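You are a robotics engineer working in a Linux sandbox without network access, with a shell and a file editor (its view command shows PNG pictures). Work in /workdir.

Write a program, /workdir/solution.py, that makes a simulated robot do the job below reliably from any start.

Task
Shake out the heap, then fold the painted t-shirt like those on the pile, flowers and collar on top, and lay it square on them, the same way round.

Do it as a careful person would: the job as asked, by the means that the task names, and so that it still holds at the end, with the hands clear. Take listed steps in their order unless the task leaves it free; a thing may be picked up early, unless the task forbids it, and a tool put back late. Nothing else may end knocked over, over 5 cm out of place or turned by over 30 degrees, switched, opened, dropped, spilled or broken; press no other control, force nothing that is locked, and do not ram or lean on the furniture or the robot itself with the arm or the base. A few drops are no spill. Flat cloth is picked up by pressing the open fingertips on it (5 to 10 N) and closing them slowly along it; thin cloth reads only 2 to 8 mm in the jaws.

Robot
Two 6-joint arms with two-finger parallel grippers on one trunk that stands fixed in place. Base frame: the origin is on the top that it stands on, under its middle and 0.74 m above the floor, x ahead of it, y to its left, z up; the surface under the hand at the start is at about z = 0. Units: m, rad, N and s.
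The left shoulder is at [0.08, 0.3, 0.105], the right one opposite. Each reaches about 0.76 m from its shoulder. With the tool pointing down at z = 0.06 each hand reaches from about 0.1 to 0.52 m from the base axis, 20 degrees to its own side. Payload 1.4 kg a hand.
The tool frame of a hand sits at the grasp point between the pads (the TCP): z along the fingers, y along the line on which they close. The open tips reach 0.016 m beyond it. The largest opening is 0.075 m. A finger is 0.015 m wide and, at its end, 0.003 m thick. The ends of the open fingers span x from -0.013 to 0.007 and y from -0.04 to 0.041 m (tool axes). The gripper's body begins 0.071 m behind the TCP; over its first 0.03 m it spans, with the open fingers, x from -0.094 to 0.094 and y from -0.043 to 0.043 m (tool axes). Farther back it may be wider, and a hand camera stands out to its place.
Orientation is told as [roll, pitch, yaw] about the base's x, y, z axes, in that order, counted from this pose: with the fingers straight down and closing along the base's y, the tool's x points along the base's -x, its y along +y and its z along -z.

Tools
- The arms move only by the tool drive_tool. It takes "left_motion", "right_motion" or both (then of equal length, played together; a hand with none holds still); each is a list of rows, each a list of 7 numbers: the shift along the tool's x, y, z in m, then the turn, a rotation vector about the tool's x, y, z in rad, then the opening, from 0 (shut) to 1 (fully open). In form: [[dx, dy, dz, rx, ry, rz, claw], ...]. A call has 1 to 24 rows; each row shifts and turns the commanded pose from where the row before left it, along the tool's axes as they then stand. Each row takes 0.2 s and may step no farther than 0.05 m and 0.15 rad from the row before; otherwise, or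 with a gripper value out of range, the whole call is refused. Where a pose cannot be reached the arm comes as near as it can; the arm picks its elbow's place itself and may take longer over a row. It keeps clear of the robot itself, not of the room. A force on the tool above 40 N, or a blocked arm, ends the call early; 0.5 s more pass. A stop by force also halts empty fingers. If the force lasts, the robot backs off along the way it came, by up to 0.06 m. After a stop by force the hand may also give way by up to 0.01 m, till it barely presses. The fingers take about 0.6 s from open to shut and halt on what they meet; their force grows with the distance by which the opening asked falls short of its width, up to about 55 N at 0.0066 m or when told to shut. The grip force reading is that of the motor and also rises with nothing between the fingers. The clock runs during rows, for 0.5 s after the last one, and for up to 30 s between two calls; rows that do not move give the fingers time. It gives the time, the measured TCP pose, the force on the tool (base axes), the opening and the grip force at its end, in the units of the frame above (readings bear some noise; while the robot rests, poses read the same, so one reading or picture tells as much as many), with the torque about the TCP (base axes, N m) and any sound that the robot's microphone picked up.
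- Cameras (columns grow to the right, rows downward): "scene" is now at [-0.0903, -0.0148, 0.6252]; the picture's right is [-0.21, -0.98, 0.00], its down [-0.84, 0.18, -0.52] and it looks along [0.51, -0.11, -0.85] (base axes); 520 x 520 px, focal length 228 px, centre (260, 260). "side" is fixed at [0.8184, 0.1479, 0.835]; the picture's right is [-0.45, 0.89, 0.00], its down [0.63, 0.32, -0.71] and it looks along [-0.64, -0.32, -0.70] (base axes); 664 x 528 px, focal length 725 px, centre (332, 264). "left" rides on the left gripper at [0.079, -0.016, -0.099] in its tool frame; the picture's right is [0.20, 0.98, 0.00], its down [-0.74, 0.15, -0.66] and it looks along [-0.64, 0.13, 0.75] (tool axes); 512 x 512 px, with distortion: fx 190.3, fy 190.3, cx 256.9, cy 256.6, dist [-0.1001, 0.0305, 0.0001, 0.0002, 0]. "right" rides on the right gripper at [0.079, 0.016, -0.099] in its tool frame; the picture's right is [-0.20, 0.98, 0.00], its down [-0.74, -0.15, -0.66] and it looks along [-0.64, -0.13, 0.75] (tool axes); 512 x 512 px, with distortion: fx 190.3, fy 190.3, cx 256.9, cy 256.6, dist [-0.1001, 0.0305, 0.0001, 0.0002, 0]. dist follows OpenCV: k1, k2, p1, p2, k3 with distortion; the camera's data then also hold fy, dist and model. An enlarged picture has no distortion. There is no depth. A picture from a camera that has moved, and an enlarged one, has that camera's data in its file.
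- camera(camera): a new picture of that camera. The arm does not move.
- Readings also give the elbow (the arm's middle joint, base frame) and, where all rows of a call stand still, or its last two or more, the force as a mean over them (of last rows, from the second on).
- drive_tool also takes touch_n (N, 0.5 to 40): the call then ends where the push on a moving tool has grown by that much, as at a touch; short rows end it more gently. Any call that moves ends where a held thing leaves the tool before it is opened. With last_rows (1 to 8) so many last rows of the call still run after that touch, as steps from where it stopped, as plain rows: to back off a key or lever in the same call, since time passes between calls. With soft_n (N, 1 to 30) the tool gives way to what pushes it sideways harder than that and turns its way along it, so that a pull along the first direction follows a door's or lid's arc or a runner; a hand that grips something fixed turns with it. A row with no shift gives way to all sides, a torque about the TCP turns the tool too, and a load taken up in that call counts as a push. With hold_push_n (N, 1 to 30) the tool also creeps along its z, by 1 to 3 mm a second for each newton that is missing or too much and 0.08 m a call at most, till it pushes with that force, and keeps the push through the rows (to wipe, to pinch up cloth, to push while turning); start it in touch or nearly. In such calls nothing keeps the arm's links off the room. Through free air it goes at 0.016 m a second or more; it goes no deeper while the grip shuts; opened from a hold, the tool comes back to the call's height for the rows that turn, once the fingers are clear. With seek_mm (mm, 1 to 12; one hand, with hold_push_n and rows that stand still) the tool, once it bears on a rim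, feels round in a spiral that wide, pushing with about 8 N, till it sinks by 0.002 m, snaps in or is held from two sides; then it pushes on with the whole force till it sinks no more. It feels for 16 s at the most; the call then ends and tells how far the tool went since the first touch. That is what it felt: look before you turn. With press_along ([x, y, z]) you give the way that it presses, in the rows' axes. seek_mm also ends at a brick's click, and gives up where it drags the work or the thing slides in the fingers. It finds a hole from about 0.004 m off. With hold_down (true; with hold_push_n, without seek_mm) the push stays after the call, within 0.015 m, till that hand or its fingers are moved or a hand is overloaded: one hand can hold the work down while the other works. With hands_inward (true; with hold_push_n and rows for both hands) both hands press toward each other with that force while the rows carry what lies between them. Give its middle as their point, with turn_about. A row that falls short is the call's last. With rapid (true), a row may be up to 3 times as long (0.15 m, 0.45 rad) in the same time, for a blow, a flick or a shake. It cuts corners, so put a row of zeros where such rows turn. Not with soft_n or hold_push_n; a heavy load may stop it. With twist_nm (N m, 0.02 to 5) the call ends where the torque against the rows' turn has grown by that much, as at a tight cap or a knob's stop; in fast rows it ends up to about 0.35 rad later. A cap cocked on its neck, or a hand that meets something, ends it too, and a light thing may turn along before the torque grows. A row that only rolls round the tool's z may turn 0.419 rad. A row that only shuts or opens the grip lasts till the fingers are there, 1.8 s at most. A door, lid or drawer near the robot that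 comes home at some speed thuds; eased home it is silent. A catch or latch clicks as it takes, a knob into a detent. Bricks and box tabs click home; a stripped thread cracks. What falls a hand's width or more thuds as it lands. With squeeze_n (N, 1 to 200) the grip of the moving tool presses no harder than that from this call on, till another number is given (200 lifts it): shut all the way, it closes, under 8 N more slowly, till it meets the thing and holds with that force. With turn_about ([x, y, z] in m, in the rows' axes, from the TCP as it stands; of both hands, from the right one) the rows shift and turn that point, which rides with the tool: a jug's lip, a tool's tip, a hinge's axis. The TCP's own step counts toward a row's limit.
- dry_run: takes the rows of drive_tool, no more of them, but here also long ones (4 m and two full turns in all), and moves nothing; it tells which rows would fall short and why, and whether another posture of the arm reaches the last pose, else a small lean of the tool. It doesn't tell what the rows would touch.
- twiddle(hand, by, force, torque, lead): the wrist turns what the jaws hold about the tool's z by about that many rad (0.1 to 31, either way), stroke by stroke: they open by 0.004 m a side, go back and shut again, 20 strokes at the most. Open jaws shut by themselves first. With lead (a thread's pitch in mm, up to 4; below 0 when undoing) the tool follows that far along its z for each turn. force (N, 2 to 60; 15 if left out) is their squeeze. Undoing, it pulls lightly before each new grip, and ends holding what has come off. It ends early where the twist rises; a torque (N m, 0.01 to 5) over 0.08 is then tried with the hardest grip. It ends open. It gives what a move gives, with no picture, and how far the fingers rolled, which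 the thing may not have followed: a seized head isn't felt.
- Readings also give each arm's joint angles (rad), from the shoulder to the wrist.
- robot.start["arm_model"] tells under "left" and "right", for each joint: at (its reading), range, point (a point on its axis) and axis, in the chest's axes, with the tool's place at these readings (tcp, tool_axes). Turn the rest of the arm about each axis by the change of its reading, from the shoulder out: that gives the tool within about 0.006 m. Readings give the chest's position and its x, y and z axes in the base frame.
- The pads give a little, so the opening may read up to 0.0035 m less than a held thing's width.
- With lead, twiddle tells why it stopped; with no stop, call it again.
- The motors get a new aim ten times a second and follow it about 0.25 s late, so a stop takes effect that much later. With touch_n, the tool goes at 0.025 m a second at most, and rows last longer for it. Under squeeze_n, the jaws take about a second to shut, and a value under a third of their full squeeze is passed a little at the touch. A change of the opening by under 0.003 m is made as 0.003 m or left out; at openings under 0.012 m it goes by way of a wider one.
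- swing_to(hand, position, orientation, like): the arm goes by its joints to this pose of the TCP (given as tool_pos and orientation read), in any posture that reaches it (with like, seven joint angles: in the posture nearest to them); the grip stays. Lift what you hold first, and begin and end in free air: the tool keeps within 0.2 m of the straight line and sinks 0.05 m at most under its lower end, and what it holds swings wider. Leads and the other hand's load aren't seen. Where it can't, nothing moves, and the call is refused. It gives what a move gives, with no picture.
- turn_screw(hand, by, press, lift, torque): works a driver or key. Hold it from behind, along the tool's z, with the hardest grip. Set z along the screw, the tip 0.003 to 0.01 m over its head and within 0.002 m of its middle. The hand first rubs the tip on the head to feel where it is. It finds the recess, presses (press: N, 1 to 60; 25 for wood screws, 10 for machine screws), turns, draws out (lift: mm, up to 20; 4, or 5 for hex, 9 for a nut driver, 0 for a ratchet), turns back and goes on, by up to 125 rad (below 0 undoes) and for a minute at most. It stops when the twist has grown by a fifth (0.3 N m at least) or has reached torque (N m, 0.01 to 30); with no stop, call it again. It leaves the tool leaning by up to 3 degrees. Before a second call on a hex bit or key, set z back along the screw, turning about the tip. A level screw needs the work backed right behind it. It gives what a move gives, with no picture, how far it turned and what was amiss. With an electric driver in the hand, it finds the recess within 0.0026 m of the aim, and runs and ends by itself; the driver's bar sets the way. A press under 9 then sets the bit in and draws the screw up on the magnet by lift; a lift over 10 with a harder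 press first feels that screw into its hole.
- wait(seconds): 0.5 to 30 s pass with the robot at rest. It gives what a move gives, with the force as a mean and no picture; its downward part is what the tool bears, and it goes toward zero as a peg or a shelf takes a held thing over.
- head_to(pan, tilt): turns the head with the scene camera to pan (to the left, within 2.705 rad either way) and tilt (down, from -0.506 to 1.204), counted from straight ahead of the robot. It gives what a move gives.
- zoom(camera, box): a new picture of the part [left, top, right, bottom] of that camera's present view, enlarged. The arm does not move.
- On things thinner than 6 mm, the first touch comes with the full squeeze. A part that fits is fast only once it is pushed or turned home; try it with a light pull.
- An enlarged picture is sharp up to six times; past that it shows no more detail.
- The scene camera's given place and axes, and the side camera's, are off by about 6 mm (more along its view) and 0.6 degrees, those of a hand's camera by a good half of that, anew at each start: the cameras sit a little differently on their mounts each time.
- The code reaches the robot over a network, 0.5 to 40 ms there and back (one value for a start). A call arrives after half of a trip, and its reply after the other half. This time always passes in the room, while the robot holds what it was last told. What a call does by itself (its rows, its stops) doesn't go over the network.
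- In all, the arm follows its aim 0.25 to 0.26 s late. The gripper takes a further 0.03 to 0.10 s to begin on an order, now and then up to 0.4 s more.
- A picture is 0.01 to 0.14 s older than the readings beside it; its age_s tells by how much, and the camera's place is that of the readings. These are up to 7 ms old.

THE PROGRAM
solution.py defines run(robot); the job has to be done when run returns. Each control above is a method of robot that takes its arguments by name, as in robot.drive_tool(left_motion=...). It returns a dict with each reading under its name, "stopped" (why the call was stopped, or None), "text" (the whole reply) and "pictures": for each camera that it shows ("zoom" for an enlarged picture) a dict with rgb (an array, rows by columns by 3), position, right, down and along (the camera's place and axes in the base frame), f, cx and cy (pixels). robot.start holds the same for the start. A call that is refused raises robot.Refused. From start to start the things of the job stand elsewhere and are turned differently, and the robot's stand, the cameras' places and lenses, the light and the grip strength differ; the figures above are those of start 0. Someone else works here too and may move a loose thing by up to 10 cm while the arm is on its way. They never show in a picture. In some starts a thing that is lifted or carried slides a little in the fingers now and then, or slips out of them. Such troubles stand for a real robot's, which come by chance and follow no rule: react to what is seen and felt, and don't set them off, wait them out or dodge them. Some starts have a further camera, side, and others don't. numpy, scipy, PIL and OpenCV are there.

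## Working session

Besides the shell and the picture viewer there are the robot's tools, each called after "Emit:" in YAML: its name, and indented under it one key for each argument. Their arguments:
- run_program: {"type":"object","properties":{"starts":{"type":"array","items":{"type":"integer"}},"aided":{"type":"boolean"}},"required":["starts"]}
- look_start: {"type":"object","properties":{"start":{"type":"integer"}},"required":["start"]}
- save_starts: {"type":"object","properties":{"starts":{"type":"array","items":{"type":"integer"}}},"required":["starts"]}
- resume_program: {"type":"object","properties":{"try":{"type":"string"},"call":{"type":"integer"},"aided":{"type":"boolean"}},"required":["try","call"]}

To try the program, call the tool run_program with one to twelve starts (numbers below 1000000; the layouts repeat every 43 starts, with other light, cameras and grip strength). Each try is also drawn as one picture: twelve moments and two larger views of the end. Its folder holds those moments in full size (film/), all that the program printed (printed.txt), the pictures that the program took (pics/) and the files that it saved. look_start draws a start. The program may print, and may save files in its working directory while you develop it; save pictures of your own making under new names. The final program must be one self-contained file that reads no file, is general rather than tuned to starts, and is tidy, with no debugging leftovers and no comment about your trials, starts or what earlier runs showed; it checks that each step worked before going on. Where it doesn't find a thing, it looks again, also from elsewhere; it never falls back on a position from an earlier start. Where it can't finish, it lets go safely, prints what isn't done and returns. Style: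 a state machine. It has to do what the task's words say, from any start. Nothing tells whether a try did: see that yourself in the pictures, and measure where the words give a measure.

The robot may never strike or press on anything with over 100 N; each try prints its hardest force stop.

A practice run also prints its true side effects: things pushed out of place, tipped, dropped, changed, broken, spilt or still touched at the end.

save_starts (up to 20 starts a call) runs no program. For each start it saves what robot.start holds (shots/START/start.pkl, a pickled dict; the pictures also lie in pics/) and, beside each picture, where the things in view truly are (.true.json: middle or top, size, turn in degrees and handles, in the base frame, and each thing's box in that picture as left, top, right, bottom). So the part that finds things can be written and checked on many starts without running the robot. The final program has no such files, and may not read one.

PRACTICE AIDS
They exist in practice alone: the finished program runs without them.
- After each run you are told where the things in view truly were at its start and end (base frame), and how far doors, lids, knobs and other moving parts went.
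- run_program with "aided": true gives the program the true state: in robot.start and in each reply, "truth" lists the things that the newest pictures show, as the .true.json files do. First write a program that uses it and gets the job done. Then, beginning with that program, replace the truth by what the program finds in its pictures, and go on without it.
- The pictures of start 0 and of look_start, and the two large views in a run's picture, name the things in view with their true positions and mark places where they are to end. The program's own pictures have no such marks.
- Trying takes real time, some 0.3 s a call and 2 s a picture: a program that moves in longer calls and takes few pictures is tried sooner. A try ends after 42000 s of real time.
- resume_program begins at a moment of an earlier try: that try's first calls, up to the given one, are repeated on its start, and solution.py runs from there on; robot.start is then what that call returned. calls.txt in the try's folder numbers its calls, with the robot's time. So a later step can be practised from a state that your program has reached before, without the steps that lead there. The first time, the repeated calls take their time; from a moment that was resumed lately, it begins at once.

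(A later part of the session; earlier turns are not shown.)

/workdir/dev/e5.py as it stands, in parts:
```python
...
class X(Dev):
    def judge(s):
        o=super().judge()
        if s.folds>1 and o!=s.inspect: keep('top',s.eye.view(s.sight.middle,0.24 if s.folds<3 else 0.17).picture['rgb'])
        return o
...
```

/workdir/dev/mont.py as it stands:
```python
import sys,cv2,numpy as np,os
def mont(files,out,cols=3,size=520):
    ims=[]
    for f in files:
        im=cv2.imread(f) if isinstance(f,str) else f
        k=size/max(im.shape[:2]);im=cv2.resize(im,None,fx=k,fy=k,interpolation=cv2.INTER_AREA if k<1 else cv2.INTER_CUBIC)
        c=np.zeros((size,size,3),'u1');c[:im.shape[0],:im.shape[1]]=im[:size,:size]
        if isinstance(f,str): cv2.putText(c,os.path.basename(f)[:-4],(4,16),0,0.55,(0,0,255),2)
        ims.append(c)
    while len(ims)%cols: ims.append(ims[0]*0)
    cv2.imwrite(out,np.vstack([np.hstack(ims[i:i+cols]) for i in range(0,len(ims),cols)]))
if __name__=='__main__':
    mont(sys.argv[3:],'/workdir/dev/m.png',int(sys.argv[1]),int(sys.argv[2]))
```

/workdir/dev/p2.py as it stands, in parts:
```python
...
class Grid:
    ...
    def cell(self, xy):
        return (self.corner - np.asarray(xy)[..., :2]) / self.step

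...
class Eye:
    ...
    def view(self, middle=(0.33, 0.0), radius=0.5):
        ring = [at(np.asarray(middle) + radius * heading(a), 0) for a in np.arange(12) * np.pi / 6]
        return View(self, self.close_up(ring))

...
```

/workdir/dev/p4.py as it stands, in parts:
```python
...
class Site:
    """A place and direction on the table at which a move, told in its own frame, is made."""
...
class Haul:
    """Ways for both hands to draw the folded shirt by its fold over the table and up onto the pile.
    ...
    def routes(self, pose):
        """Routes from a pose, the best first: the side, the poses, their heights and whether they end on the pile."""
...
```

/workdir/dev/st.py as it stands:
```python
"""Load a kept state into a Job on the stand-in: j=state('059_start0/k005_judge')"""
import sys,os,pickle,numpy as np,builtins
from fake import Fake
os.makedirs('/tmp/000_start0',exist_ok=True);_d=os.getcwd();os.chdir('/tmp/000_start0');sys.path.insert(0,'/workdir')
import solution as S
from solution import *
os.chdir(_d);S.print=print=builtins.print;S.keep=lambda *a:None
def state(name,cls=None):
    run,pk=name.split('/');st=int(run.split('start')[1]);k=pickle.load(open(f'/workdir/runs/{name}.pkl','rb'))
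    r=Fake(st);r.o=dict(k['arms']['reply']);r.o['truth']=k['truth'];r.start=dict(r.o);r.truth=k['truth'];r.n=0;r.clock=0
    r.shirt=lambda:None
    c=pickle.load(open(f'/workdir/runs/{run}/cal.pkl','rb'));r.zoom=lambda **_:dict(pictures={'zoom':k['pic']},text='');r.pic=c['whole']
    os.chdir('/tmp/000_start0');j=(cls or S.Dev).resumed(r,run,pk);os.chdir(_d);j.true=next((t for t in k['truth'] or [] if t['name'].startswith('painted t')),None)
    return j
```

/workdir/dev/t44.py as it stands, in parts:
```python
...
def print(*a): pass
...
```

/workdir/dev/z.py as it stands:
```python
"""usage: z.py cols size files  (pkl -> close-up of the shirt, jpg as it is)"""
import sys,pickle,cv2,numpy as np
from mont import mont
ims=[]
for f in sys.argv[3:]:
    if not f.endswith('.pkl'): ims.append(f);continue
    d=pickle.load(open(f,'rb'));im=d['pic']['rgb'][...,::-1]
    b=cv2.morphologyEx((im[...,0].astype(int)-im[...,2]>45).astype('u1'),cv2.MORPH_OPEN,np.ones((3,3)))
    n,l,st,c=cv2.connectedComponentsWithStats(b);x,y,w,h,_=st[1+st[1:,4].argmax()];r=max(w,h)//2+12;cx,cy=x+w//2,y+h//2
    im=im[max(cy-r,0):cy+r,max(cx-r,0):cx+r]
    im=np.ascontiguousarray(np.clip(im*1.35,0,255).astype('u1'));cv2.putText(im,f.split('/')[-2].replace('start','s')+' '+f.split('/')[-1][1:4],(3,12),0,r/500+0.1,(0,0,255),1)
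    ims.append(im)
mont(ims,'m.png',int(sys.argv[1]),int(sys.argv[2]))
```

```bash
cd /workdir/runs && for s in 0 14 19 21 12 18 23 3 2; do echo "== $s"; awk '/^STATE fold_half/{f=1} /^STATE (judge|recover)/{f=0} f' 089_start$s/log.txt | grep -E 'PINCH|course|faults|lag|!!' | cut -c1-190; done
```

```text
== 0
  course 1.0 5.0 0.002 [[-0.0, 0.1, -1.4], [0.2, 0.1, 0.5]]
  course 1.6 7.2 0.0 [[-0.0, 0.2, -1.4], [0.1, -0.3, -1.4]]
  course 1.8 3.4 0.0 [[-0.0, -0.2, 1.5], [0.4, -0.0, -0.0]]
  course 3.6 4.4 0.0 [[-0.0, -0.1, 1.2], [0.3, -0.4, -0.8]]
PINCH {'left': (array([0.167, 0.144]), array([-0.01, -0.21,  1.54])), 'right': (array([0.299, 0.183]), array([ 0.42, -0.02, -0.04]))}
  [lag [ 1.  1. -2.] [-1.  0. -1.] tip [0.166 0.143 0.057] [0.3   0.182 0.056] 0
  [lag [ -7.   1. -19.] [-11. -21. -42.] tip [0.167 0.142 0.006] [0.3   0.184 0.008] 0
  [lag [-17.  11. -19.] [-16. -22. -46.] tip [0.176 0.133 0.005] [0.304 0.183 0.008] 0
  [lag [-2. -0.  0.] [-1.  0.  0.] tip [0.17  0.145 0.025] [0.299 0.183 0.025] 0
  [lag [-1. -3. -7.] [ 2. -1. -1.] tip [ 0.26  -0.182  0.063] [ 0.397 -0.146  0.058] 0
  [lag [ 0. -5. -7.] [ 2. -1. -2.] tip [ 0.273 -0.232  0.035] [ 0.414 -0.196  0.035] 0
  [lag [ 3. -2.  4.] [2. 1. 5.] tip [ 0.282 -0.275  0.074] [ 0.425 -0.236  0.078] 0
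== 14
  course 3.4 4.2 0.0 [[-0.1, 0.2, -1.2], [0.5, -0.2, -0.5]]
  course 3.5 6.5 0.0 [[0.0, -0.0, -1.5], [0.3, -0.4, -1.0]]
PINCH {'left': (array([0.249, 0.241]), array([-0.08,  0.19, -1.17])), 'right': (array([0.135, 0.174]), array([ 0.47, -0.25, -0.45]))}
  [lag [-0. -3.  2.] [-3.  3.  3.] tip [0.249 0.244 0.053] [0.138 0.171 0.052] 0
  [lag [  2.   4. -17.] [ -6. -33. -40.] tip [0.25  0.242 0.004] [0.135 0.186 0.009] 0
  [lag [ -5.  12. -18.] [ -7. -39. -42.] tip [0.257 0.235 0.004] [0.136 0.189 0.008] 0
  [lag [3. 1. 2.] [-3. -2.  1.] tip [0.246 0.238 0.023] [0.135 0.18  0.024] 0
  [lag [ 6. -2.  1.] [-5. -5. -1.] tip [ 0.418 -0.049  0.055] [ 0.314 -0.124  0.058] 0
  [lag [ 9. -0. -0.] [-5. -7. -1.] tip [ 0.447 -0.096  0.036] [ 0.335 -0.173  0.035] 0
  [lag [ 3. -1.  2.] [-2. -2.  4.] tip [ 0.476 -0.128  0.083] [ 0.351 -0.214  0.08 ] 0
== 19
  course 1.0 5.3 0.0 [[-0.0, 0.1, -1.5], [0.2, 0.1, 0.5]]
  course 1.6 6.7 0.0 [[-0.1, 0.2, -1.3], [0.1, -0.3, -1.2]]
  course 1.8 4.2 0.0 [[-0.0, -0.2, 1.5], [0.4, -0.0, -0.0]]
  course 3.6 4.5 0.002 [[-0.0, -0.1, 1.2], [0.3, -0.4, -0.8]]
PINCH {'left': (array([0.291, 0.18 ]), array([-0.01,  0.1 , -1.47])), 'right': (array([0.166, 0.142]), array([0.18, 0.1 , 0.51]))}
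  [lag [-0.  1.  1.] [2. 0. 1.] tip [0.291 0.18  0.054] [0.164 0.142 0.054] 0
  [lag [ -2.   8. -16.] [ -1. -11. -31.] tip [0.291 0.18  0.002] [0.166 0.143 0.007] 0
  [lag [-12.  16. -18.] [ -6.  -8. -32.] tip [0.3   0.173 0.003] [0.171 0.138 0.007] 0
  [lag [2. 1. 2.] [-3.  2.  3.] tip [0.289 0.179 0.023] [0.171 0.14  0.022] 0
  [lag [ 4. -1. -2.] [-3. -0.  0.] tip [ 0.39  -0.147  0.059] [ 0.266 -0.187  0.056] 0
  [lag [ 5. -1. -2.] [-3. -1. -1.] tip [ 0.409 -0.197  0.035] [ 0.276 -0.235  0.036] 0
  [lag [ 1. -3. 10.] [-0. -1.  5.] tip [ 0.425 -0.233  0.073] [ 0.285 -0.275  0.079] 0
== 21
  course 1.1 6.4 0.0 [[0.0, -0.0, -1.4], [0.3, 0.1, 0.4]]
  course 1.8 5.8 0.0 [[-0.0, 0.2, -1.4], [0.1, -0.3, -1.3]]
  course 2.5 3.0 0.0 [[0.0, -0.2, 1.6], [0.5, -0.1, -0.1]]
PINCH {'left': (array([0.304, 0.212]), array([ 0. , -0. , -1.4])), 'right': (array([0.177, 0.165]), array([0.29, 0.13, 0.43]))}
  [lag [-4. -6. -1.] [ 2.  0. -2.] tip [0.308 0.218 0.056] [0.176 0.164 0.057] 0
  [lag [ -8.  -1. -17.] [ -3. -16. -40.] tip [0.304 0.213 0.004] [0.177 0.166 0.013] 0
  [lag [-17.   4. -18.] [ -8. -14. -41.] tip [0.313 0.208 0.004] [0.181 0.162 0.012] 0
  [lag [-1. -4.  1.] [-3.  1. -2.] tip [0.301 0.209 0.024] [0.182 0.164 0.027] 0
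  [lag [ 7. -7. -2.] [-2. -6. -2.] tip [ 0.42  -0.102  0.058] [ 0.295 -0.151  0.058] 0
  [lag [10. -7. -4.] [-5. -9. -1.] tip [ 0.442 -0.156  0.038] [ 0.313 -0.203  0.035] 0
  [lag [ 5. -7.  4.] [-2. -1.  2.] tip [ 0.464 -0.195  0.077] [ 0.321 -0.25   0.082] 0
== 12
  course 3.4 4.8 0.004 [[-0.1, 0.2, -1.2], [0.5, -0.2, -0.4]]
  course 3.5 5.8 0.0 [[-0.0, 0.1, -1.5], [0.3, -0.4, -0.9]]
  course 6.9 3.9 0.0 [[-0.1, -0.2, 0.9], [0.5, -0.4, -0.6]]
PINCH {'left': (array([0.248, 0.235]), array([-0.  ,  0.1 , -1.54])), 'right': (array([0.135, 0.173]), array([ 0.3 , -0.44, -0.94]))}
  [lag [0. 1. 1.] [-2.  1.  1.] tip [0.248 0.235 0.054] [0.137 0.172 0.054] 0
  [lag [ -4.   6. -15.] [ -0. -21. -38.] tip [0.25  0.237 0.003] [0.134 0.176 0.009] 0
  [lag [-12.  11. -16.] [ -5. -32. -41.] tip [0.257 0.233 0.003] [0.139 0.185 0.01 ] 0
  [lag [1. 3. 1.] [-2. -0.  2.] tip [0.247 0.233 0.024] [0.135 0.174 0.023] 0
  [lag [ 3. -1. -2.] [ 0. -3.  2.] tip [ 0.406 -0.049  0.057] [ 0.293 -0.118  0.054] 0
  [lag [ 5. -3. -4.] [-1. -7. -1.] tip [ 0.431 -0.091  0.038] [ 0.318 -0.161  0.038] 0
  [lag [1. 2. 4.] [3. 2. 1.] tip [ 0.457 -0.132  0.077] [ 0.332 -0.208  0.082] 0
== 18
  course 1.2 6.5 0.009 [[-0.0, 0.1, -1.4], [0.2, 0.0, 0.2]]
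  course 1.5 4.4 0.0 [[0.1, -0.1, -1.0], [0.1, -0.3, 1.8]]
  course 1.6 24.6 0.034 [[-0.1, 0.3, -1.4], [0.1, -0.3, -1.3]]
  course 1.7 3.9 0.0 [[-0.0, -0.1, 1.3], [0.3, -0.1, -0.2]]
  course 2.9 5.3 0.0 [[0.0, -0.0, 1.0], [0.2, -0.4, -1.0]]
PINCH {'left': (array([0.16 , 0.112]), array([-0.03, -0.1 ,  1.31])), 'right': (array([0.286, 0.141]), array([ 0.31, -0.05, -0.17]))}
  [lag [ 0. -2.  0.] [-1.  2.  3.] tip [0.159 0.114 0.055] [0.287 0.139 0.052] 0
  [lag [ -4.   4. -16.] [ -9. -11. -33.] tip [0.158 0.106 0.004] [0.286 0.139 0.005] 0
  [lag [ -8.   4. -17.] [-11. -15. -36.] tip [0.161 0.106 0.004] [0.287 0.141 0.005] 0
  [lag [-1.  2.  1.] [-0.  4.  3.] tip [0.161 0.108 0.024] [0.285 0.14  0.022] 0
  [lag [ 3. -1. -0.] [-1.  1. -0.] tip [ 0.231 -0.225  0.057] [ 0.369 -0.201  0.057] 0
  [lag [ 2. -1. -4.] [-1.  2.  0.] tip [ 0.246 -0.276  0.038] [ 0.379 -0.251  0.034] 0
  [lag [ 2.  2. -2.] [ 2. -1.  4.] tip [ 0.253 -0.319  0.083] [ 0.386 -0.287  0.081] 0
== 23
  course 2.0 4.3 0.0 [[-0.0, 0.1, -1.4], [0.2, -0.3, -1.0]]
  course 2.2 3.9 0.0 [[0.0, -0.2, 1.7], [0.4, -0.0, -0.1]]
  course 2.3 4.9 0.0 [[0.0, -0.1, -1.2], [0.4, 0.1, 0.2]]
  course 3.7 4.0 0.0 [[-0.0, -0.1, 1.5], [0.4, -0.3, -0.7]]
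PINCH {'left': (array([0.312, 0.185]), array([-0.02,  0.1 , -1.4 ])), 'right': (array([0.182, 0.172]), array([ 0.16, -0.27, -1.03]))}
  [lag [-4.  1. -4.] [-0.  2.  1.] tip [0.317 0.183 0.059] [0.182 0.17  0.054] 0
  [lag [ -3.   9. -17.] [ -1. -12. -37.] tip [0.309 0.185 0.002] [0.18  0.173 0.011] 0
  [lag [-10.  15. -18.] [  2.  -9. -39.] tip [0.316 0.18  0.002] [0.178 0.168 0.01 ] 0
  [lag [1. 4. 1.] [1. 1. 1.] tip [0.307 0.182 0.024] [0.181 0.173 0.024] 0
  [lag [-2. -1. -2.] [-0.  1.  0.] tip [ 0.352 -0.161  0.059] [ 0.214 -0.177  0.057] 0
  [lag [-1. -3. -4.] [-2. -1. -0.] tip [ 0.355 -0.213  0.037] [ 0.219 -0.226  0.036] 0
  [lag [-3. -0.  4.] [ 1. -2.  4.] tip [ 0.363 -0.257  0.077] [ 0.219 -0.267  0.08 ] 0
== 3
  course 1.3 6.2 0.0 [[-0.0, 0.1, -1.4], [0.3, 0.1, 0.3]]
  course 1.8 6.0 0.0 [[-0.0, 0.2, -1.4], [0.1, -0.3, -1.3]]
  course 2.6 3.2 0.0 [[0.0, -0.2, 1.6], [0.5, -0.0, -0.1]]
  course 4.9 4.3 0.0 [[-0.0, -0.1, 1.2], [0.5, -0.4, -0.7]]
PINCH {'left': (array([0.294, 0.213]), array([-0.02,  0.1 , -1.41])), 'right': (array([0.176, 0.169]), array([0.3 , 0.08, 0.26]))}
  [lag [3. 0. 1.] [ 2. -0. -0.] tip [0.291 0.213 0.054] [0.174 0.169 0.055] 0
  [lag [  3.   7. -17.] [ -1. -16. -36.] tip [0.292 0.214 0.003] [0.175 0.169 0.009] 0
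  [lag [ -9.  13. -17.] [ -9. -15. -38.] tip [0.304 0.208 0.003] [0.182 0.166 0.009] 0
  [lag [5. 2. 4.] [-1.  2. -1.] tip [0.292 0.211 0.021] [0.179 0.166 0.026] 0
  [lag [ 5. -5.  5.] [ 3. -5. -2.] tip [ 0.416 -0.111  0.052] [ 0.293 -0.157  0.059] 0
  [lag [ 3. -5.  6.] [ 1. -5. -2.] tip [ 0.441 -0.165  0.034] [ 0.316 -0.212  0.036] 0
  [lag [ 1. -2. 13.] [ 1. -1.  1.] tip [ 0.455 -0.205  0.078] [ 0.328 -0.253  0.082] 0
== 2
  course 1.0 6.1 0.0 [[-0.0, 0.2, -1.5], [0.1, 0.0, 0.3]]
  course 1.4 8.6 0.0 [[-0.0, 0.3, -1.5], [0.0, -0.2, -1.5]]
  course 2.3 4.3 0.0 [[0.1, -0.2, -1.2], [0.1, -0.4, 1.8]]
  course 2.3 4.7 0.0 [[0.1, 0.1, 0.9], [0.1, -0.4, 1.8]]
  course 3.5 4.7 0.0 [[0.1, 0.2, 0.9], [0.2, -0.5, -1.1]]
PINCH {'left': (array([0.262, 0.166]), array([-0.01,  0.21, -1.52])), 'right': (array([0.14 , 0.114]), array([0.1 , 0.03, 0.27]))}
  [lag [-1.  0.  2.] [ 2. -0.  2.] tip [0.262 0.166 0.053] [0.138 0.114 0.053] 0
  [lag [ -1.  10. -21.] [  2.  -6. -29.] tip [0.263 0.164 0.006] [0.139 0.114 0.008] 0
  [lag [-11.  19. -22.] [ -5.  -4. -31.] tip [0.273 0.157 0.006] [0.146 0.111 0.008] 0
  [lag [3. 4. 3.] [-2.  2.  2.] tip [0.258 0.162 0.022] [0.144 0.112 0.023] 0
  [lag [ 3. -1.  1.] [-0. -5. -0.] tip [ 0.399 -0.151  0.056] [ 0.275 -0.203  0.058] 0
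  [lag [ 3.  0. -0.] [-2. -5. -0.] tip [ 0.423 -0.201  0.036] [ 0.297 -0.256  0.035] 0
  [lag [-2.  0.  6.] [ 2. -0.  2.] tip [ 0.441 -0.236  0.079] [ 0.309 -0.292  0.083] 0
```

```bash
cd /workdir/runs && for d in 054_start7 060_start8 063_start8 068_start8; do echo "## $d"; awk '/def fold_half/{f=1} /def (stack|carry)/{f=0} f' $d/solution.py | cut -c5-170; done; cd ../dev; python3 z.py 5 330 $(for d in ../runs/054_start{7,11} ../runs/060_start{13,17,5,8} ../runs/06[1-8]*; do n=$(awk '/^STATE fold_half/{f=1} f&&/^KEEP.*judge/{print $2; exit}' $d/log.txt); [ -n "$n" ] && echo $d/$n.pkl; done)
```

```text
## 054_start7
def fold_half(self):
    """Fold the collar down over the hem by the ends of the neckline, so far that it falls open beyond it."""
    frame, spots = self.box.frame, []
    rim = spun(self.eye.at_height(self.sight.rim, 0.003) - frame.origin, -frame.angle)
    for side in (-1, 1):
        x, y = max(rim[np.abs(side * rim[:, 0] - 0.055) < 0.03], key=lambda point: point[1])
        spots.append((frame([x + side * 0.005, y - 0.017, 0]), spun(np.array([side, 0.6]), frame.angle)))
    beside = (spots[0][0] + spots[1][0])[:2] / 2 @ heading(frame.angle)

    def target(point):
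        return frame([1.06 * (point[:2] @ heading(frame.angle) - beside), -self.box.length, 0.015])

    self.fold(self.grips(*self.either_way(*spots)), target, 0.55, opening=0.03)
    self.folds, self.collar = 3, -self.collar
    return self.judge

## 060_start8
def fold_half(self):
    """Fold the collar down over the hem by the ends of the neckline, so far that it falls open beyond it."""
    frame, spots = self.box.frame, []
    rim = spun(self.eye.at_height(self.sight.rim, 0.003) - frame.origin, -frame.angle)
    for side in (-1, 1):
        x, y = max(rim[np.abs(side * rim[:, 0] - 0.055) < 0.03], key=lambda point: point[1])
        spots.append((frame([x + side * 0.005, y - 0.017, 0]), spun(np.array([side, 0.6]), frame.angle)))
    beside = (spots[0][0] + spots[1][0])[:2] / 2 @ heading(frame.angle)

    def target(point):
        return frame([1.06 * (point[:2] @ heading(frame.angle) - beside), -self.box.length, 0.015])

    self.fold(self.grips(*self.either_way(*spots)), target, 0.55, opening=0.03)
    self.folds, self.collar = 3, -self.collar
    return self.judge

## 063_start8
def fold_half(self):
    """Fold the collar down over the hem by the ends of the neckline, so far that it falls open beyond it."""
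    frame, spots = self.box.frame, []
    rim = spun(self.eye.at_height(self.sight.rim, 0.003) - frame.origin, -frame.angle)
    for side in (-1, 1):
        x, y = max(rim[np.abs(side * rim[:, 0] - 0.055) < 0.03], key=lambda point: point[1])
        spots.append((frame([x + side * 0.005, y - 0.017, 0]), spun(np.array([side, 0.6]), frame.angle)))
    beside = (spots[0][0] + spots[1][0])[:2] / 2 @ heading(frame.angle)

    def target(point):
        return frame([1.06 * (point[:2] @ heading(frame.angle) - beside), -self.box.length, 0.015])

    self.fold(self.grips(*self.either_way(*spots)), target, 0.55, opening=0.03)
    self.folds, self.collar = 3, -self.collar
    return self.judge

def fold_half(self):
    _,_,arch,sx,inset,cl,op=V
    frame, spots = self.box.frame, []
    rim = spun(self.eye.at_height(self.sight.rim, 0.003) - frame.origin, -frame.angle)
    for side in (-1, 1):
        x, y = max(rim[np.abs(side * rim[:, 0] - sx) < 0.03], key=lambda point: point[1])
        spots.append((frame([x + side * 0.005, y - inset, 0]), spun(np.array([side, cl]), frame.angle)))
    beside = (spots[0][0] + spots[1][0])[:2] / 2 @ heading(frame.angle)
    def target(point):
        return frame([1.06 * (point[:2] @ heading(frame.angle) - beside), -self.box.length, 0.015])
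    self.fold(self.grips(*self.either_way(*spots)), target, arch, opening=op)
    self.folds, self.collar = 3, -self.collar
    return self.judge
def judge(s):
    o=super().judge()
    keep('top',s.eye.view(s.sight.middle,0.24 if s.folds<3 else 0.17).picture['rgb'])
    return o
run(robot):
job=X.resumed(Spy(robot),*V[:2])
drive(job,job.judge,5)
## 068_start8
def fold_half(self):
    """Fold the collar down over the hem by the ends of the neckline, so far that it falls open beyond it."""
    frame, spots = self.box.frame, []
    rim = spun(self.eye.at_height(self.sight.rim, 0.003) - frame.origin, -frame.angle)
    for side in (-1, 1):
        x, y = max(rim[np.abs(side * rim[:, 0] - 0.055) < 0.03], key=lambda point: point[1])
        spots.append((frame([x + side * 0.005, y - 0.017, 0]), spun(np.array([side, 0.6]), frame.angle)))
    beside = (spots[0][0] + spots[1][0])[:2] / 2 @ heading(frame.angle)

    def target(point):
        return frame([1.06 * (point[:2] @ heading(frame.angle) - beside), -self.box.length, 0.015])

    self.fold(self.grips(*self.either_way(*spots)), target, 0.55, opening=0.03)
    self.folds, self.collar = 3, -self.collar
    return self.judge

def fold_half(self):
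    _,_,arch,sx,inset,cl,op=V
    box=self.box;frame=box.frame
    spots=[(frame([side*sx,box.length-inset,0]),spun(unit([side*cl[0],cl[1]]),frame.angle)) for side in (-1,1)]
    def target(point):
        return frame([1.04*((point[:2]-frame.origin) @ heading(frame.angle)), -box.length+0.015, 0.015])
    self.fold(self.grips(*self.either_way(*spots),slack=0.9), target, arch, opening=op)
    self.folds, self.collar = 3, -self.collar
    return self.judge
def judge(s):
    o=super().judge()
    if s.folds==3: keep('top',s.eye.view(s.sight.middle,0.17).picture['rgb'])
    return o
run(robot):
job=X.resumed(Spy(robot),*V[:2])
drive(job,job.judge,3)
```

View /workdir/dev/m.png

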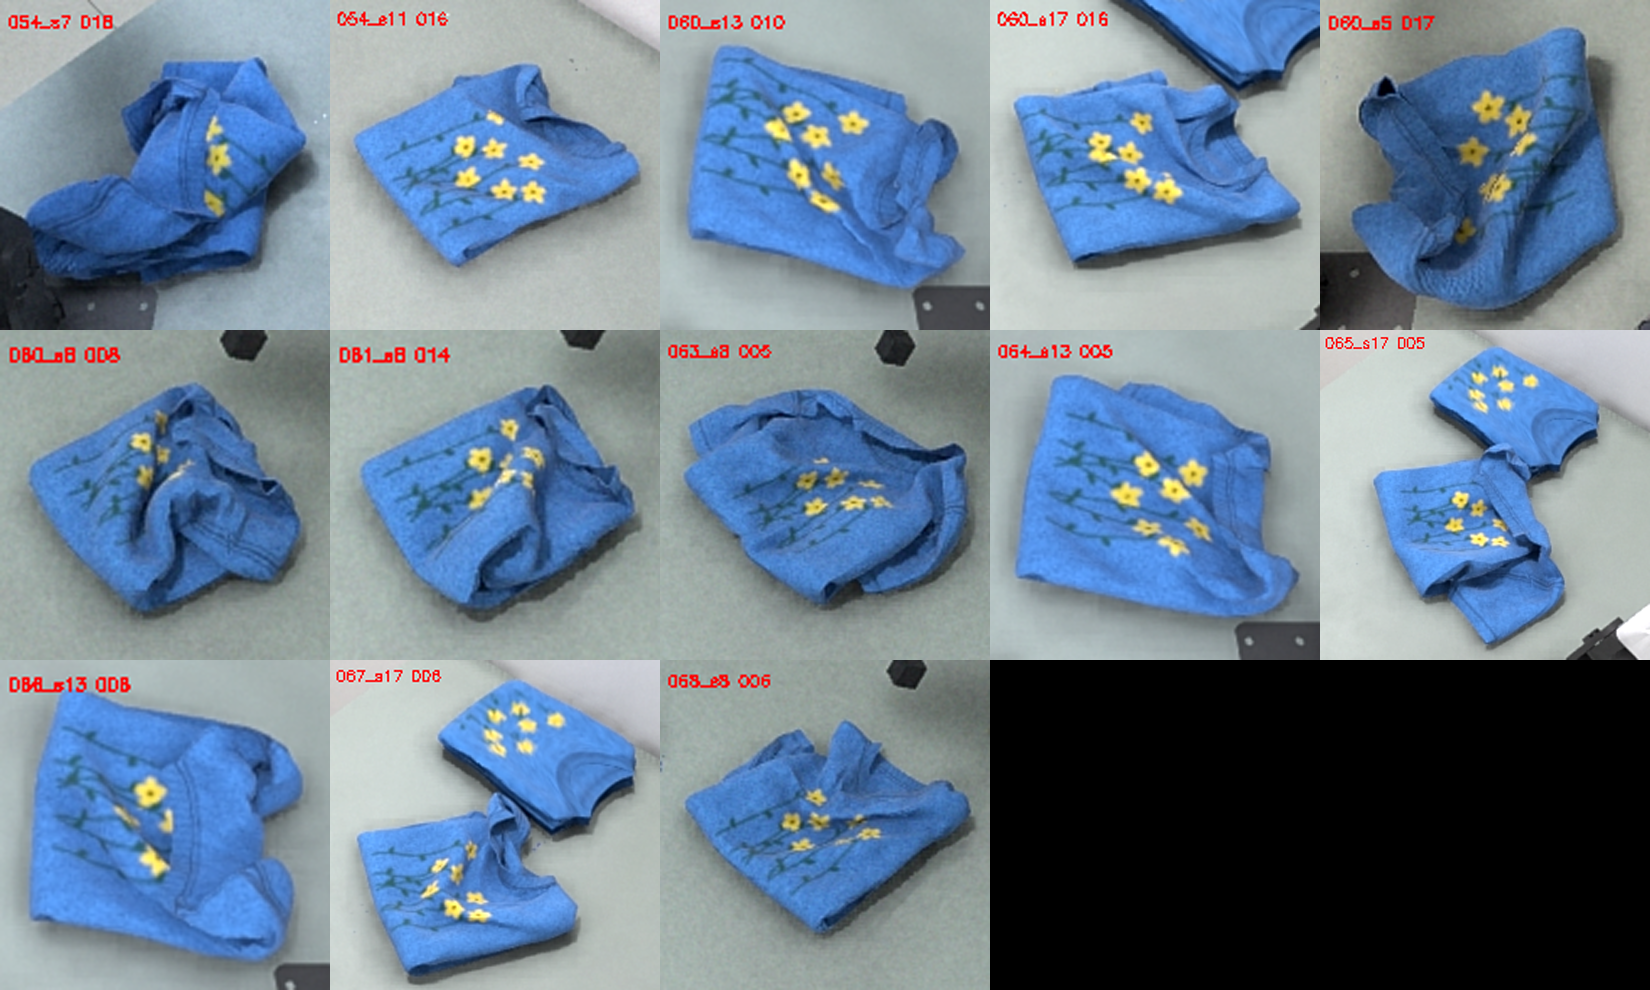

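```bash
cd /workdir/runs && for s in 0 14 19 21 3; do echo "== $s"; awk '/^STATE stack/{f=1;n++} /^STATE (judge|recover|inspect)/{f=0} f&&n<2' 089_start$s/log.txt | grep -E 'PINCH|course|route|faults|lag|!!' | cut -c1-170; done; grep -E '^LOOK' 089_start19/log.txt | cut -c1-90
```

```text
== 0
  route 1 True [ 0.325 -0.185  1.047] 7.1
  course 3.0 19.9 0.0 [[0.0, 0.1, -1.8], [-0.1, -0.3, 1.4]]
  course 4.3 26.0 0.0 [[0.2, 0.4, 1.1], [-0.0, -0.1, 1.6]]
PINCH {'left': (array([ 0.231, -0.104]), array([ 0.03,  0.1 , -1.84])), 'right': (array([ 0.373, -0.057]), array([-0.06, -0.31,  1.38]))}
  faults [0.069, 0.013] {'left': array([ 0.23, -0.1 ,  0.06]), 'right': array([ 0.37, -0.06,  0.06])}
  [lag [-1. -2. -2.] [ 1. -1.  2.] tip [ 0.232 -0.102  0.057] [ 0.372 -0.056  0.053] 0
  [lag [ -2.  13. -35.] [  2. -10. -33.] tip [ 0.232 -0.105  0.01 ] [ 0.375 -0.057  0.009] 0
  [lag [ -7.  21. -38.] [  9.  -6. -35.] tip [ 0.237 -0.112  0.011] [ 0.368 -0.062  0.009] 0
  [lag [-3.  1. -1.] [6. 1. 2.] tip [ 0.233 -0.106  0.026] [ 0.367 -0.059  0.023] 0
  [lag [-5.  1. -5.] [13. -7.  3.] tip [ 0.471 -0.26   0.125] [ 0.591 -0.347  0.117] 0
  [lag [-10.  -0.  -5.] [ 14. -18.   6.] tip [ 0.556 -0.2    0.12 ] [ 0.683 -0.285  0.117] 0
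  [lag [ -9.   2. -13.] [ 15. -18.   6.] tip [ 0.568 -0.178  0.073] [ 0.698 -0.263  0.065] 0
  [lag [1. 1. 2.] [-2. -2.  2.] tip [ 0.55  -0.133  0.102] [ 0.692 -0.281  0.128] 0
== 14
  route -1 True [ 0.36  -0.115  2.88 ] 2.6
  course 0.9 20.7 0.012 [[0.0, 0.1, -1.7], [0.0, -0.0, -0.4]]
  course 1.6 11.8 0.002 [[-0.0, 0.1, -1.5], [0.0, -0.0, -1.8]]
  course 1.8 7.4 0.001 [[0.0, 0.1, 1.3], [0.1, 0.2, -1.8]]
  course 4.9 9.9 0.003 [[0.2, 0.4, 1.1], [0.1, -0.1, -1.0]]
PINCH {'left': (array([0.378, 0.018]), array([0.03, 0.1 , 1.28])), 'right': (array([ 0.26 , -0.064]), array([ 0.06,  0.2 , -1.84]))}
  [lag [ 1. -2.  0.] [-3. -4.  2.] tip [0.378 0.02  0.055] [ 0.263 -0.061  0.053] 0
  [lag [ -6.   3. -26.] [-14.  -6. -22.] tip [0.377 0.016 0.005] [ 0.26  -0.066  0.005] 0
  [lag [ -3.   2. -28.] [-17.  -2. -24.] tip [0.373 0.018 0.004] [ 0.261 -0.071  0.005] 0
  [lag [ 3. -2.  3.] [-4. -1.  3.] tip [0.376 0.018 0.022] [ 0.262 -0.067  0.022] 0
  [lag [ 5.  1. 11.] [-2.  2.  3.] tip [0.621 0.12  0.109] [0.483 0.095 0.117] 0
  [lag [7. 3. 6.] [-9.  3. -3.] tip [0.627 0.218 0.125] [0.485 0.191 0.125] 0
  [lag [ 9.  3. 11.] [-13.   3.  -6.] tip [0.623 0.25  0.06 ] [0.478 0.22  0.068] 0
  [lag [-1. -1.  6.] [-2. -3.  7.] tip [0.62  0.278 0.121] [0.459 0.199 0.111] 0
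== 19
  route 1 True [ 0.29  -0.15   1.047] 7.1
  course 4.7 15.6 0.0 [[0.0, -0.0, -1.8], [-0.1, -0.3, 1.4]]
  course 4.9 21.4 0.0 [[0.2, 0.4, 1.1], [-0.0, -0.2, 1.4]]
PINCH {'left': (array([ 0.23 , -0.101]), array([ 0.  , -0.  , -1.83])), 'right': (array([ 0.362, -0.058]), array([-0.05, -0.31,  1.4 ]))}
  faults [0.063, 0.006] {'left': array([ 0.23, -0.1 ,  0.06]), 'right': array([ 0.36, -0.06,  0.06])}
  [lag [ 1. -0. -1.] [-0. -2.  0.] tip [ 0.228 -0.101  0.056] [ 0.363 -0.057  0.055] 0
  [lag [  1.  14. -34.] [  1. -11. -32.] tip [ 0.229 -0.104  0.011] [ 0.363 -0.058  0.009] 0
  [lag [ -3.  21. -36.] [  8.  -7. -34.] tip [ 0.233 -0.109  0.011] [ 0.356 -0.063  0.009] 0
  [lag [-1.  2. -1.] [4. 1. 3.] tip [ 0.231 -0.104  0.026] [ 0.357 -0.061  0.022] 0
  [lag [-5.  3.  7.] [10. -6.  1.] tip [ 0.419 -0.234  0.113] [ 0.537 -0.309  0.119] 0
  [lag [-7.  3.  6.] [ 15. -12.   3.] tip [ 0.494 -0.166  0.121] [ 0.614 -0.242  0.118] 0
  [lag [-7.  6. -8.] [ 18. -14.   0.] tip [ 0.51  -0.144  0.08 ] [ 0.63  -0.22   0.068] 0
  [lag [1. 3. 5.] [-2. -4.  4.] tip [ 0.499 -0.104  0.117] [ 0.635 -0.244  0.123] 0
== 21
  route -1 True [ 0.43  -0.115 -2.88 ] 1.6
  course 1.1 23.0 0.018 [[0.0, 0.2, -1.8], [0.1, -0.0, -0.4]]
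  course 1.8 17.4 0.013 [[0.0, 0.2, -1.6], [0.0, -0.0, -1.8]]
  course 1.9 13.6 0.012 [[0.0, 0.2, 1.3], [0.0, 0.2, -1.8]]
PINCH {'left': (array([ 0.384, -0.042]), array([0.05, 0.2 , 1.34])), 'right': (array([ 0.27 , -0.099]), array([ 0.05,  0.2 , -1.8 ]))}
  [lag [-0. -5. -3.] [-2. -0. -3.] tip [ 0.385 -0.036  0.058] [ 0.272 -0.099  0.058] 0
  [lag [ -6.   2. -31.] [-15.  -5. -26.] tip [ 0.383 -0.042  0.006] [ 0.272 -0.096  0.009] 0
  [lag [ -1.   1. -33.] [-22.  -6. -29.] tip [ 0.378 -0.04   0.006] [ 0.277 -0.095  0.011] 0
  [lag [ 7. -3. -1.] [-8. -2. -1.] tip [ 0.377 -0.044  0.026] [ 0.276 -0.097  0.026] 0
  [lag [8. 6. 3.] [-12.   8.  -2.] tip [0.66  0.185 0.117] [0.546 0.165 0.122] 0
  [lag [14.  6.  8.] [-22.  17.  -1.] tip [0.67  0.287 0.116] [0.552 0.259 0.12 ] 0
  faults [0.004, 0.012] {'left': array([0.69, 0.33, 0.07]), 'right': array([0.53, 0.31, 0.06])}
  [lag [10.  9.  8.] [-22.  18. -15.] tip [0.676 0.317 0.065] [0.55  0.294 0.079] 0
  [lag [-4. -1.  8.] [-2.  3. 12.] tip [0.67  0.349 0.119] [0.499 0.273 0.092] 0
== 3
  route 1 True [ 0.36  -0.045 -3.142] 1.4
  course 14.0 36.6 0.025 [[0.1, -0.4, 1.8], [0.5, -0.2, -0.3]]
  route 1 True [ 0.36  -0.115 -2.88 ] 2.1
  course 14.0 35.9 0.025 [[0.1, -0.4, 1.8], [0.5, -0.2, -0.3]]
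  route 1 True [ 0.36  -0.045  2.88 ] 2.8
  course 14.0 37.3 0.025 [[0.1, -0.4, 1.8], [0.5, -0.2, -0.3]]
  route 1 True [ 0.43  -0.08   2.618] 3.6
  course 14.0 37.9 0.025 [[0.1, -0.4, 1.8], [0.5, -0.2, -0.3]]
  route -1 True [ 0.36  -0.045 -3.142] 3.8
  course 1.0 23.0 0.016 [[0.0, 0.2, -1.8], [0.1, -0.0, -0.4]]
  course 1.8 32.6 0.056 [[0.0, 0.2, -1.8], [-0.0, -0.1, -1.8]]
  course 1.9 40.0 0.02 [[0.0, 0.2, 1.4], [0.0, 0.2, -1.8]]
  course 4.5 35.8 0.021 [[0.2, 0.6, 1.3], [-0.1, 0.1, -0.9]]
LOOK judge  area 0.031 pile [ 0.521 -0.262] 145
LOOK shake_out  area 0.028 pile [ 0.521 -0.262] 145
LOOK judge  area 0.036 pile [ 0.521 -0.262] 145
LOOK shake_out  area 0.052 pile [ 0.521 -0.262] 145
LOOK judge 3.1 area 0.106 pile [ 0.521 -0.262] 145
LOOK judge 4.4 area 0.085 pile [ 0.521 -0.262] 145
LOOK judge 2.0 area 0.13 pile [ 0.521 -0.262] 145
LOOK judge 1.4 area 0.116 pile [ 0.521 -0.262] 145
LOOK judge 5.4 area 0.079 pile [ 0.521 -0.262] 145
LOOK judge  area 0.04 pile [ 0.527 -0.269] 148
LOOK shake_out  area 0.029 pile [ 0.527 -0.269] 148
LOOK judge 3.6 area 0.09 pile [ 0.546 -0.281] 159
LOOK shake_out  area 0.035 pile [ 0.546 -0.281] 159
LOOK judge 2.1 area 0.094 pile [ 0.546 -0.281] 159
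```

```bash
cd /workdir/dev && cat > t55.py <<'E'
"""draw haul routes: t55.py name..."""
from st import *
import builtins
ims=[]
for n in sys.argv[1:]:
    j=state(n);S.print=lambda *a,**k:None;j.state='judge';j.judge();b=j.box;L=j.pile.size[1]/2
    fr=Site(b.frame([0,L-b.length,0])[:2],b.frame.angle);side,poses,h,onto=next(Haul(j).routes(np.r_[fr.origin,fr.angle]))
    g=j.grid;im=j.sight.view.rgb[...,::-1].copy();P=lambda c:np.round(g.cell(c)[...,::-1]).astype(np.int32)
    for p in poses: cv2.polylines(im,[P(Site(p[:2],p[2])([[-.07,-.1,0],[.07,-.1,0]]))],False,(0,0,255),1)
    cv2.polylines(im,[P(Site(j.pile.middle,j.pile.angle)(np.array([[1,1,0],[1,-1,0],[-1,-1,0],[-1,1,0]])*[.095,.115,0]))],True,(0,255,0),1)
    cv2.putText(im,n,(10,30),0,0.6,(0,0,255),1);ims.append(im[:460,60:560]);builtins.print(n,j.room.normals.round(1).tolist(),j.room.offsets,j.room.walled)
ims+=[0*ims[0]]*(-len(ims)%3)
cv2.imwrite('m.png',np.vstack([np.hstack(ims[i:i+3]) for i in range(0,len(ims),3)]))
E
python3 t55.py 089_start0/k010_judge 089_start14/k014_judge 089_start19/k011_judge 089_start21/k016_judge 089_start3/k014_judge 089_start18/k010_judge
```

```text
089_start0/k010_judge [[0.7, 0.7], [-0.7, 0.7], [-0.7, -0.7], [0.7, -0.7]] [0.44  0.52  0.41  0.815] [False False  True  True]
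089_start14/k014_judge [[1.0, 0.0], [-0.0, 1.0], [-1.0, -0.0], [0.0, -1.0]] [0.755 0.4   0.25  0.44 ] [ True False False  True]
089_start19/k011_judge [[0.7, 0.7], [-0.7, 0.7], [-0.7, -0.7], [0.7, -0.7]] [0.445 0.505 0.4   0.825] [False False  True  True]
089_start21/k016_judge [[1.0, 0.0], [-0.0, 1.0], [-1.0, -0.0], [0.0, -1.0]] [0.79  0.4   0.235 0.455] [ True False False  True]
089_start3/k014_judge [[1.0, 0.0], [-0.0, 1.0], [-1.0, -0.0], [0.0, -1.0]] [0.76  0.38  0.225 0.45 ] [ True False False  True]
089_start18/k010_judge [[0.7, 0.7], [-0.7, 0.7], [-0.7, -0.7], [0.7, -0.7]] [0.445 0.545 0.4   0.765] [False False  True  True]
```

View /workdir/dev/m.png

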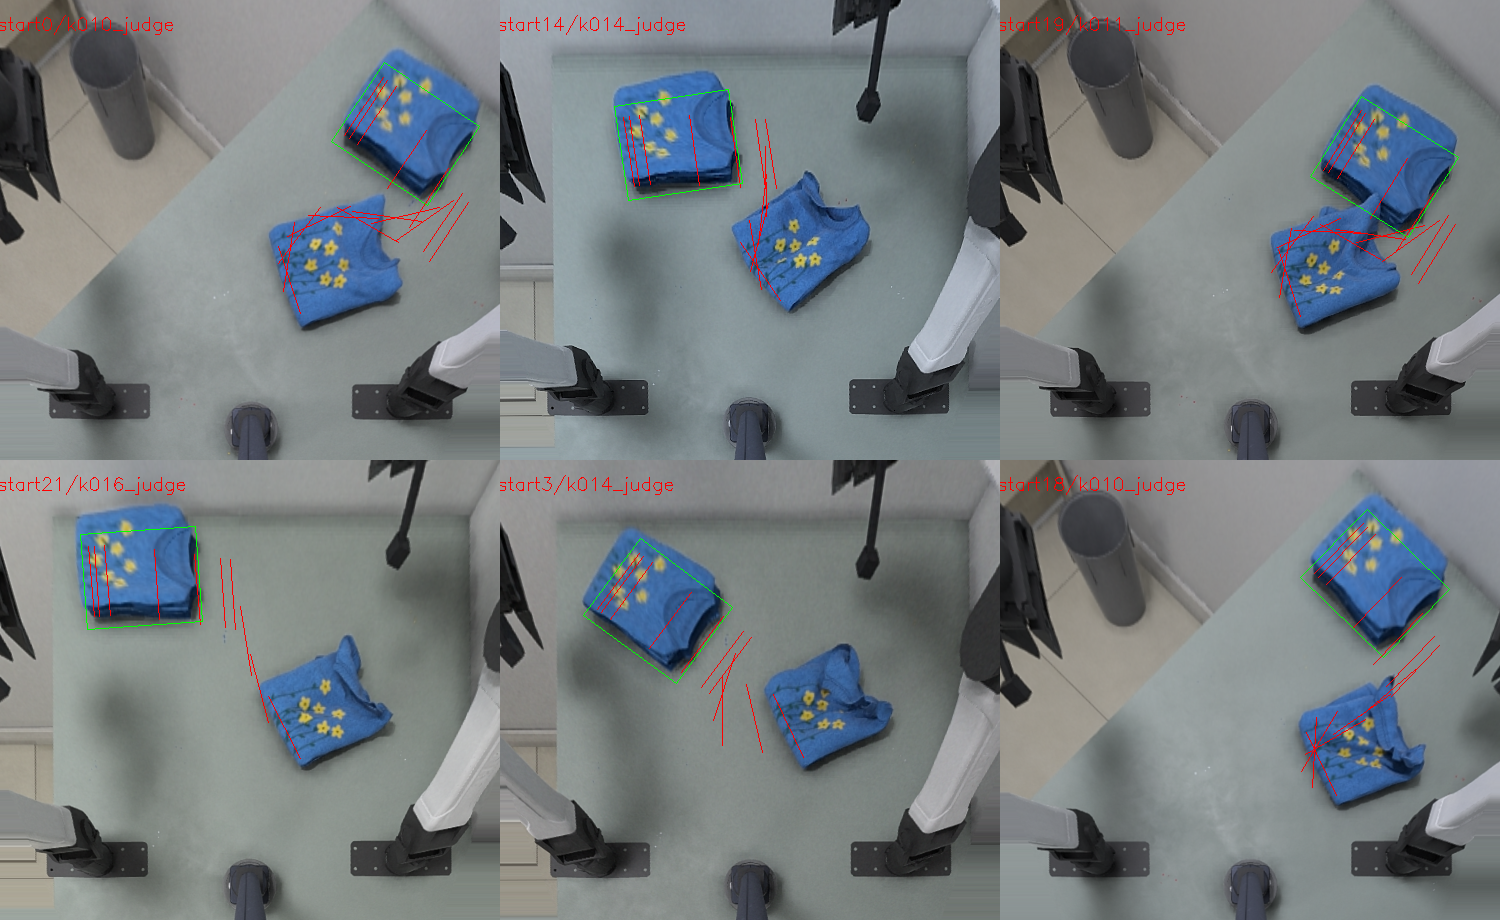

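```bash
cd /workdir/runs && echo == 23; grep -B7 -A1 'blocked' 089_start23/log.txt | grep -v '^SETB' | cut -c1-290 | head -32; echo == 10; grep -B3 -m3 'short by' 089_start10/log.txt | cut -c1-330; echo == 3;  grep -B2 -m1 'short by' 089_start3/log.txt | cut -c1-330; echo == 2; grep -A8 'STATE judge' 089_start2/log.txt | tail -9 | cut -c1-200; echo == 11; grep -B9 -m1 'holds no' 089_start11/log.txt | cut -c1-200
```

```text
== 23
SITE ['left', 'right'] [ 0.18  -0.075] 24.0 0.24 cpu 0.08
  [196 drive_tool wall 32 dt 2.8 t 329.9] L [0.377, 0.2716, 0.3595] F[-2.0, 1.1, -5.7] w 0.0023 R [0.5654, -0.157, 0.3541] F[1.4, 2.7, 1.0] w 0.0023
  [lag [-4.  7.  6.] [  7. -10.   9.] tip [0.383 0.281 0.344] [ 0.576 -0.16   0.341] 0
  [197 drive_tool wall 29 dt 2.0 t 331.9] L [0.3808, 0.268, 0.3597] F[-0.1, -1.3, -2.9] w 0.0023 R [0.5727, -0.158, 0.3409] F[2.7, 0.7, 0.2] w 0.0023
  [lag [-7. 10.  6.] [-0. -8. 22.] tip [0.387 0.278 0.344] [ 0.583 -0.161  0.328] 0
  [198 drive_tool wall 35 dt 2.5 t 334.4] L [0.0714, 0.1335, 0.0831] F[1.3, -0.4, -0.4] w 0.0019 R [0.2738, -0.2944, 0.0502] F[-0.6, -1.0, 1.5] w 0.0023
  [lag [-1. 11.  2.] [ 0. -5.  6.] tip [0.079 0.142 0.068] [ 0.281 -0.298  0.034] 0
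  [199 drive_tool wall 15 dt 2.3 t 336.7] L [0.0633, 0.1442, 0.1231] F[-0.8, -1.3, 1.4] w 0.03 R [0.2621, -0.2988, 0.0891] F[1.0, -2.0, 1.5] w 0.0296 !! ['the right forearm leant on something, up to 19 N', 'stopped in row 6 (right hand): the arm was blocked (forearm on something outside); 
STATE recover call 199 t 336.7 wall 3418
--
SITE ['left', 'right'] [ 0.18  -0.075] 24.0 0.24 cpu 0.08
  [219 drive_tool wall 60 dt 2.8 t 372.8] L [0.376, 0.2723, 0.3601] F[-2.4, 0.3, -4.4] w 0.0027 R [0.5672, -0.1562, 0.3602] F[-6.4, -1.6, -6.0] w 0.003
  [lag [-3.  6.  5.] [  5. -10.   2.] tip [0.383 0.282 0.345] [ 0.578 -0.159  0.348] 0
  [220 drive_tool wall 50 dt 1.9 t 374.7] L [0.3779, 0.2709, 0.3557] F[-0.2, -0.3, -2.3] w 0.0027 R [0.572, -0.1612, 0.3505] F[-6.1, 0.0, -5.7] w 0.003
  [lag [-5.  7.  9.] [ 0. -5. 12.] tip [0.384 0.281 0.341] [ 0.583 -0.164  0.338] 0
  [221 drive_tool wall 45 dt 2.4 t 377.1] L [0.076, 0.134, 0.0822] F[0.2, -3.5, 0.7] w 0.0027 R [0.2755, -0.2946, 0.0553] F[-0.2, -0.6, -1.3] w 0.003
  [lag [-5. 11.  3.] [-1. -4.  1.] tip [0.084 0.143 0.067] [ 0.283 -0.299  0.039] 0
  [222 drive_tool wall 19 dt 2.6 t 379.7] L [0.0622, 0.1444, 0.1216] F[-1.2, -0.8, 0.9] w 0.0304 R [0.2616, -0.2976, 0.0912] F[-1.2, -4.6, -2.7] w 0.03 !! ['the right forearm leant on something, up to 33 N', 'hardest press of base, trunk or arm so far: 33 N', 'stopped in row 6 (right hand)
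STATE recover call 222 t 379.7 wall 4013
== 10
  [134 drive_tool wall 15 dt 2.4 t 201.9] L [0.0998, -0.1444, 0.1434] F[-0.3, 2.0, -1.3] w 0.03 R [0.5573, -0.2764, 0.1169] F[4.5, 0.6, 1.3] w 0.0298
  [lag [2. 1. 5.] [-1.  1.  3.] tip [ 0.097 -0.144  0.127] [ 0.555 -0.289  0.099] 0
STATE judge call 134 t 201.9 wall 2587
  [135 drive_tool wall 1 dt 1.3 t 203.2] L [0.1772, -0.1164, 0.1498] F[1.5, -5.7, 3.0] w 0.03 R [0.5605, -0.2593, 0.1248] F[1.0, -0.2, 0.6] w 0.0298 !! ['left hand out of reach, approached as far as the arm can: row 4 (row 4: the arm would meet the other arm; short by 0.009 m and 0.0 rad)']
--
SETBACK a hand fell short
STATE recover call 137 t 204.7 wall 2589
STATE judge call 137 t 204.7 wall 2589
  [138 drive_tool wall 1 dt 0.7 t 205.4] L [0.1791, -0.1158, 0.149] F[0.2, -0.9, 0.3] w 0.03 R [0.5606, -0.2593, 0.1243] F[6.7, 1.5, 1.6] w 0.0298 !! ['left hand out of reach, approached as far as the arm can: row 1 (row 1: the arm would meet the other arm; short by 0.021 m and 0.017 rad)', 'right hand out of reach, approached a
--
SETBACK a hand fell short
STATE recover call 139 t 206.1 wall 2590
STATE judge call 139 t 206.1 wall 2590
  [140 drive_tool wall 1 dt 0.7 t 206.8] L [0.1791, -0.1158, 0.1489] F[0.2, -1.9, 0.6] w 0.03 R [0.5604, -0.2603, 0.1248] F[1.4, -0.7, 0.7] w 0.0298 !! ['left hand out of reach, approached as far as the arm can: row 1 (row 1: the arm would meet the other arm; short by 0.023 m and 0.017 rad)', 'right hand out of reach, approached
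== 3
STATE rehang call 117 t 165.9 wall 1593
PINCH {'left': (array([ 0.092, -0.065]), array([ 0.07,  0.52, -1.71])), 'right': (array([0.533, 0.01 ]), array([ 0.51, -0.13, -0.23]))}
  [118 drive_tool wall 3 dt 3.8 t 169.7] L [0.1104, -0.061, 0.1017] F[-1.1, 0.1, 0.5] w 0.0389 R [0.5301, 0.0008, 0.1071] F[-1.7, -1.0, -1.1] w 0.0389 !! ['left hand out of reach, approached as far as the arm can: row 14 (row 14: the arm would meet the other arm; short by 0.009 m and 0.017 rad)']
== 2
SETBACK the arms have no clear way
STATE recover call 134 t 218.8 wall 2030
STATE judge call 134 t 218.8 wall 2030
  faults [0.091] {'left': array([0.32, 0.33, 0.16]), 'right': array([ 0.59, -0.19,  0.16])}
SETBACK the arms have no clear way
STATE recover call 134 t 218.8 wall 2032
STATE judge call 134 t 218.8 wall 2032
  faults [0.091] {'left': array([0.32, 0.33, 0.16]), 'right': array([ 0.59, -0.19,  0.16])}
SETBACK the arms have no clear way
== 11
PINCH {'left': (array([0.495, 0.33 ]), array([0.09, 0.05, 0.53])), 'right': (array([0.104, 0.062]), array([ 0.  , -0.  , -0.03]))}
  [169 drive_tool wall 2 dt 2.9 t 277.5] L [0.5086, 0.3327, 0.0676] F[4.7, -0.3, 1.1] w 0.0391 R [0.1033, 0.0801, 0.0737] F[0.2, 1.4, 0.8] w 0.0399
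  [lag [0. 0. 6.] [ 2. -0. -3.] tip [0.495 0.33  0.049] [0.102 0.062 0.058] 0
  [170 drive_tool wall 11 dt 1.7 t 279.2] L [0.5085, 0.3311, 0.0178] F[2.5, -0.5, 8.1] w 0.0391 R [0.104, 0.0803, 0.018] F[-1.0, 1.7, 9.7] w 0.0399
  [lag [ -5.   0. -21.] [  4.  -1. -20.] tip [ 0.495  0.329 -0.001] [0.102 0.062 0.002] 0
  [171 drive_tool wall 28 dt 2.3 t 281.5] L [0.5107, 0.333, 0.0176] F[1.3, -0.2, 8.0] w 0.0 R [0.1056, 0.0802, 0.018] F[-0.3, -0.6, 9.7] w 0.0053
  [lag [ -8.  -2. -23.] [  2.  -1. -22.] tip [ 0.497  0.331 -0.001] [0.104 0.062 0.002] 0
  [172 drive_tool wall 14 dt 1.2 t 282.7] L [0.5097, 0.3323, 0.0426] F[-3.3, -0.4, -1.2] w 0.0 R [0.1058, 0.0768, 0.0356] F[0.4, -0.3, -1.7] w 0.0053
  [lag [-0.  1.  1.] [2. 3. 5.] tip [0.496 0.33  0.024] [0.104 0.059 0.02 ] 0
SETBACK a hand holds no cloth
```

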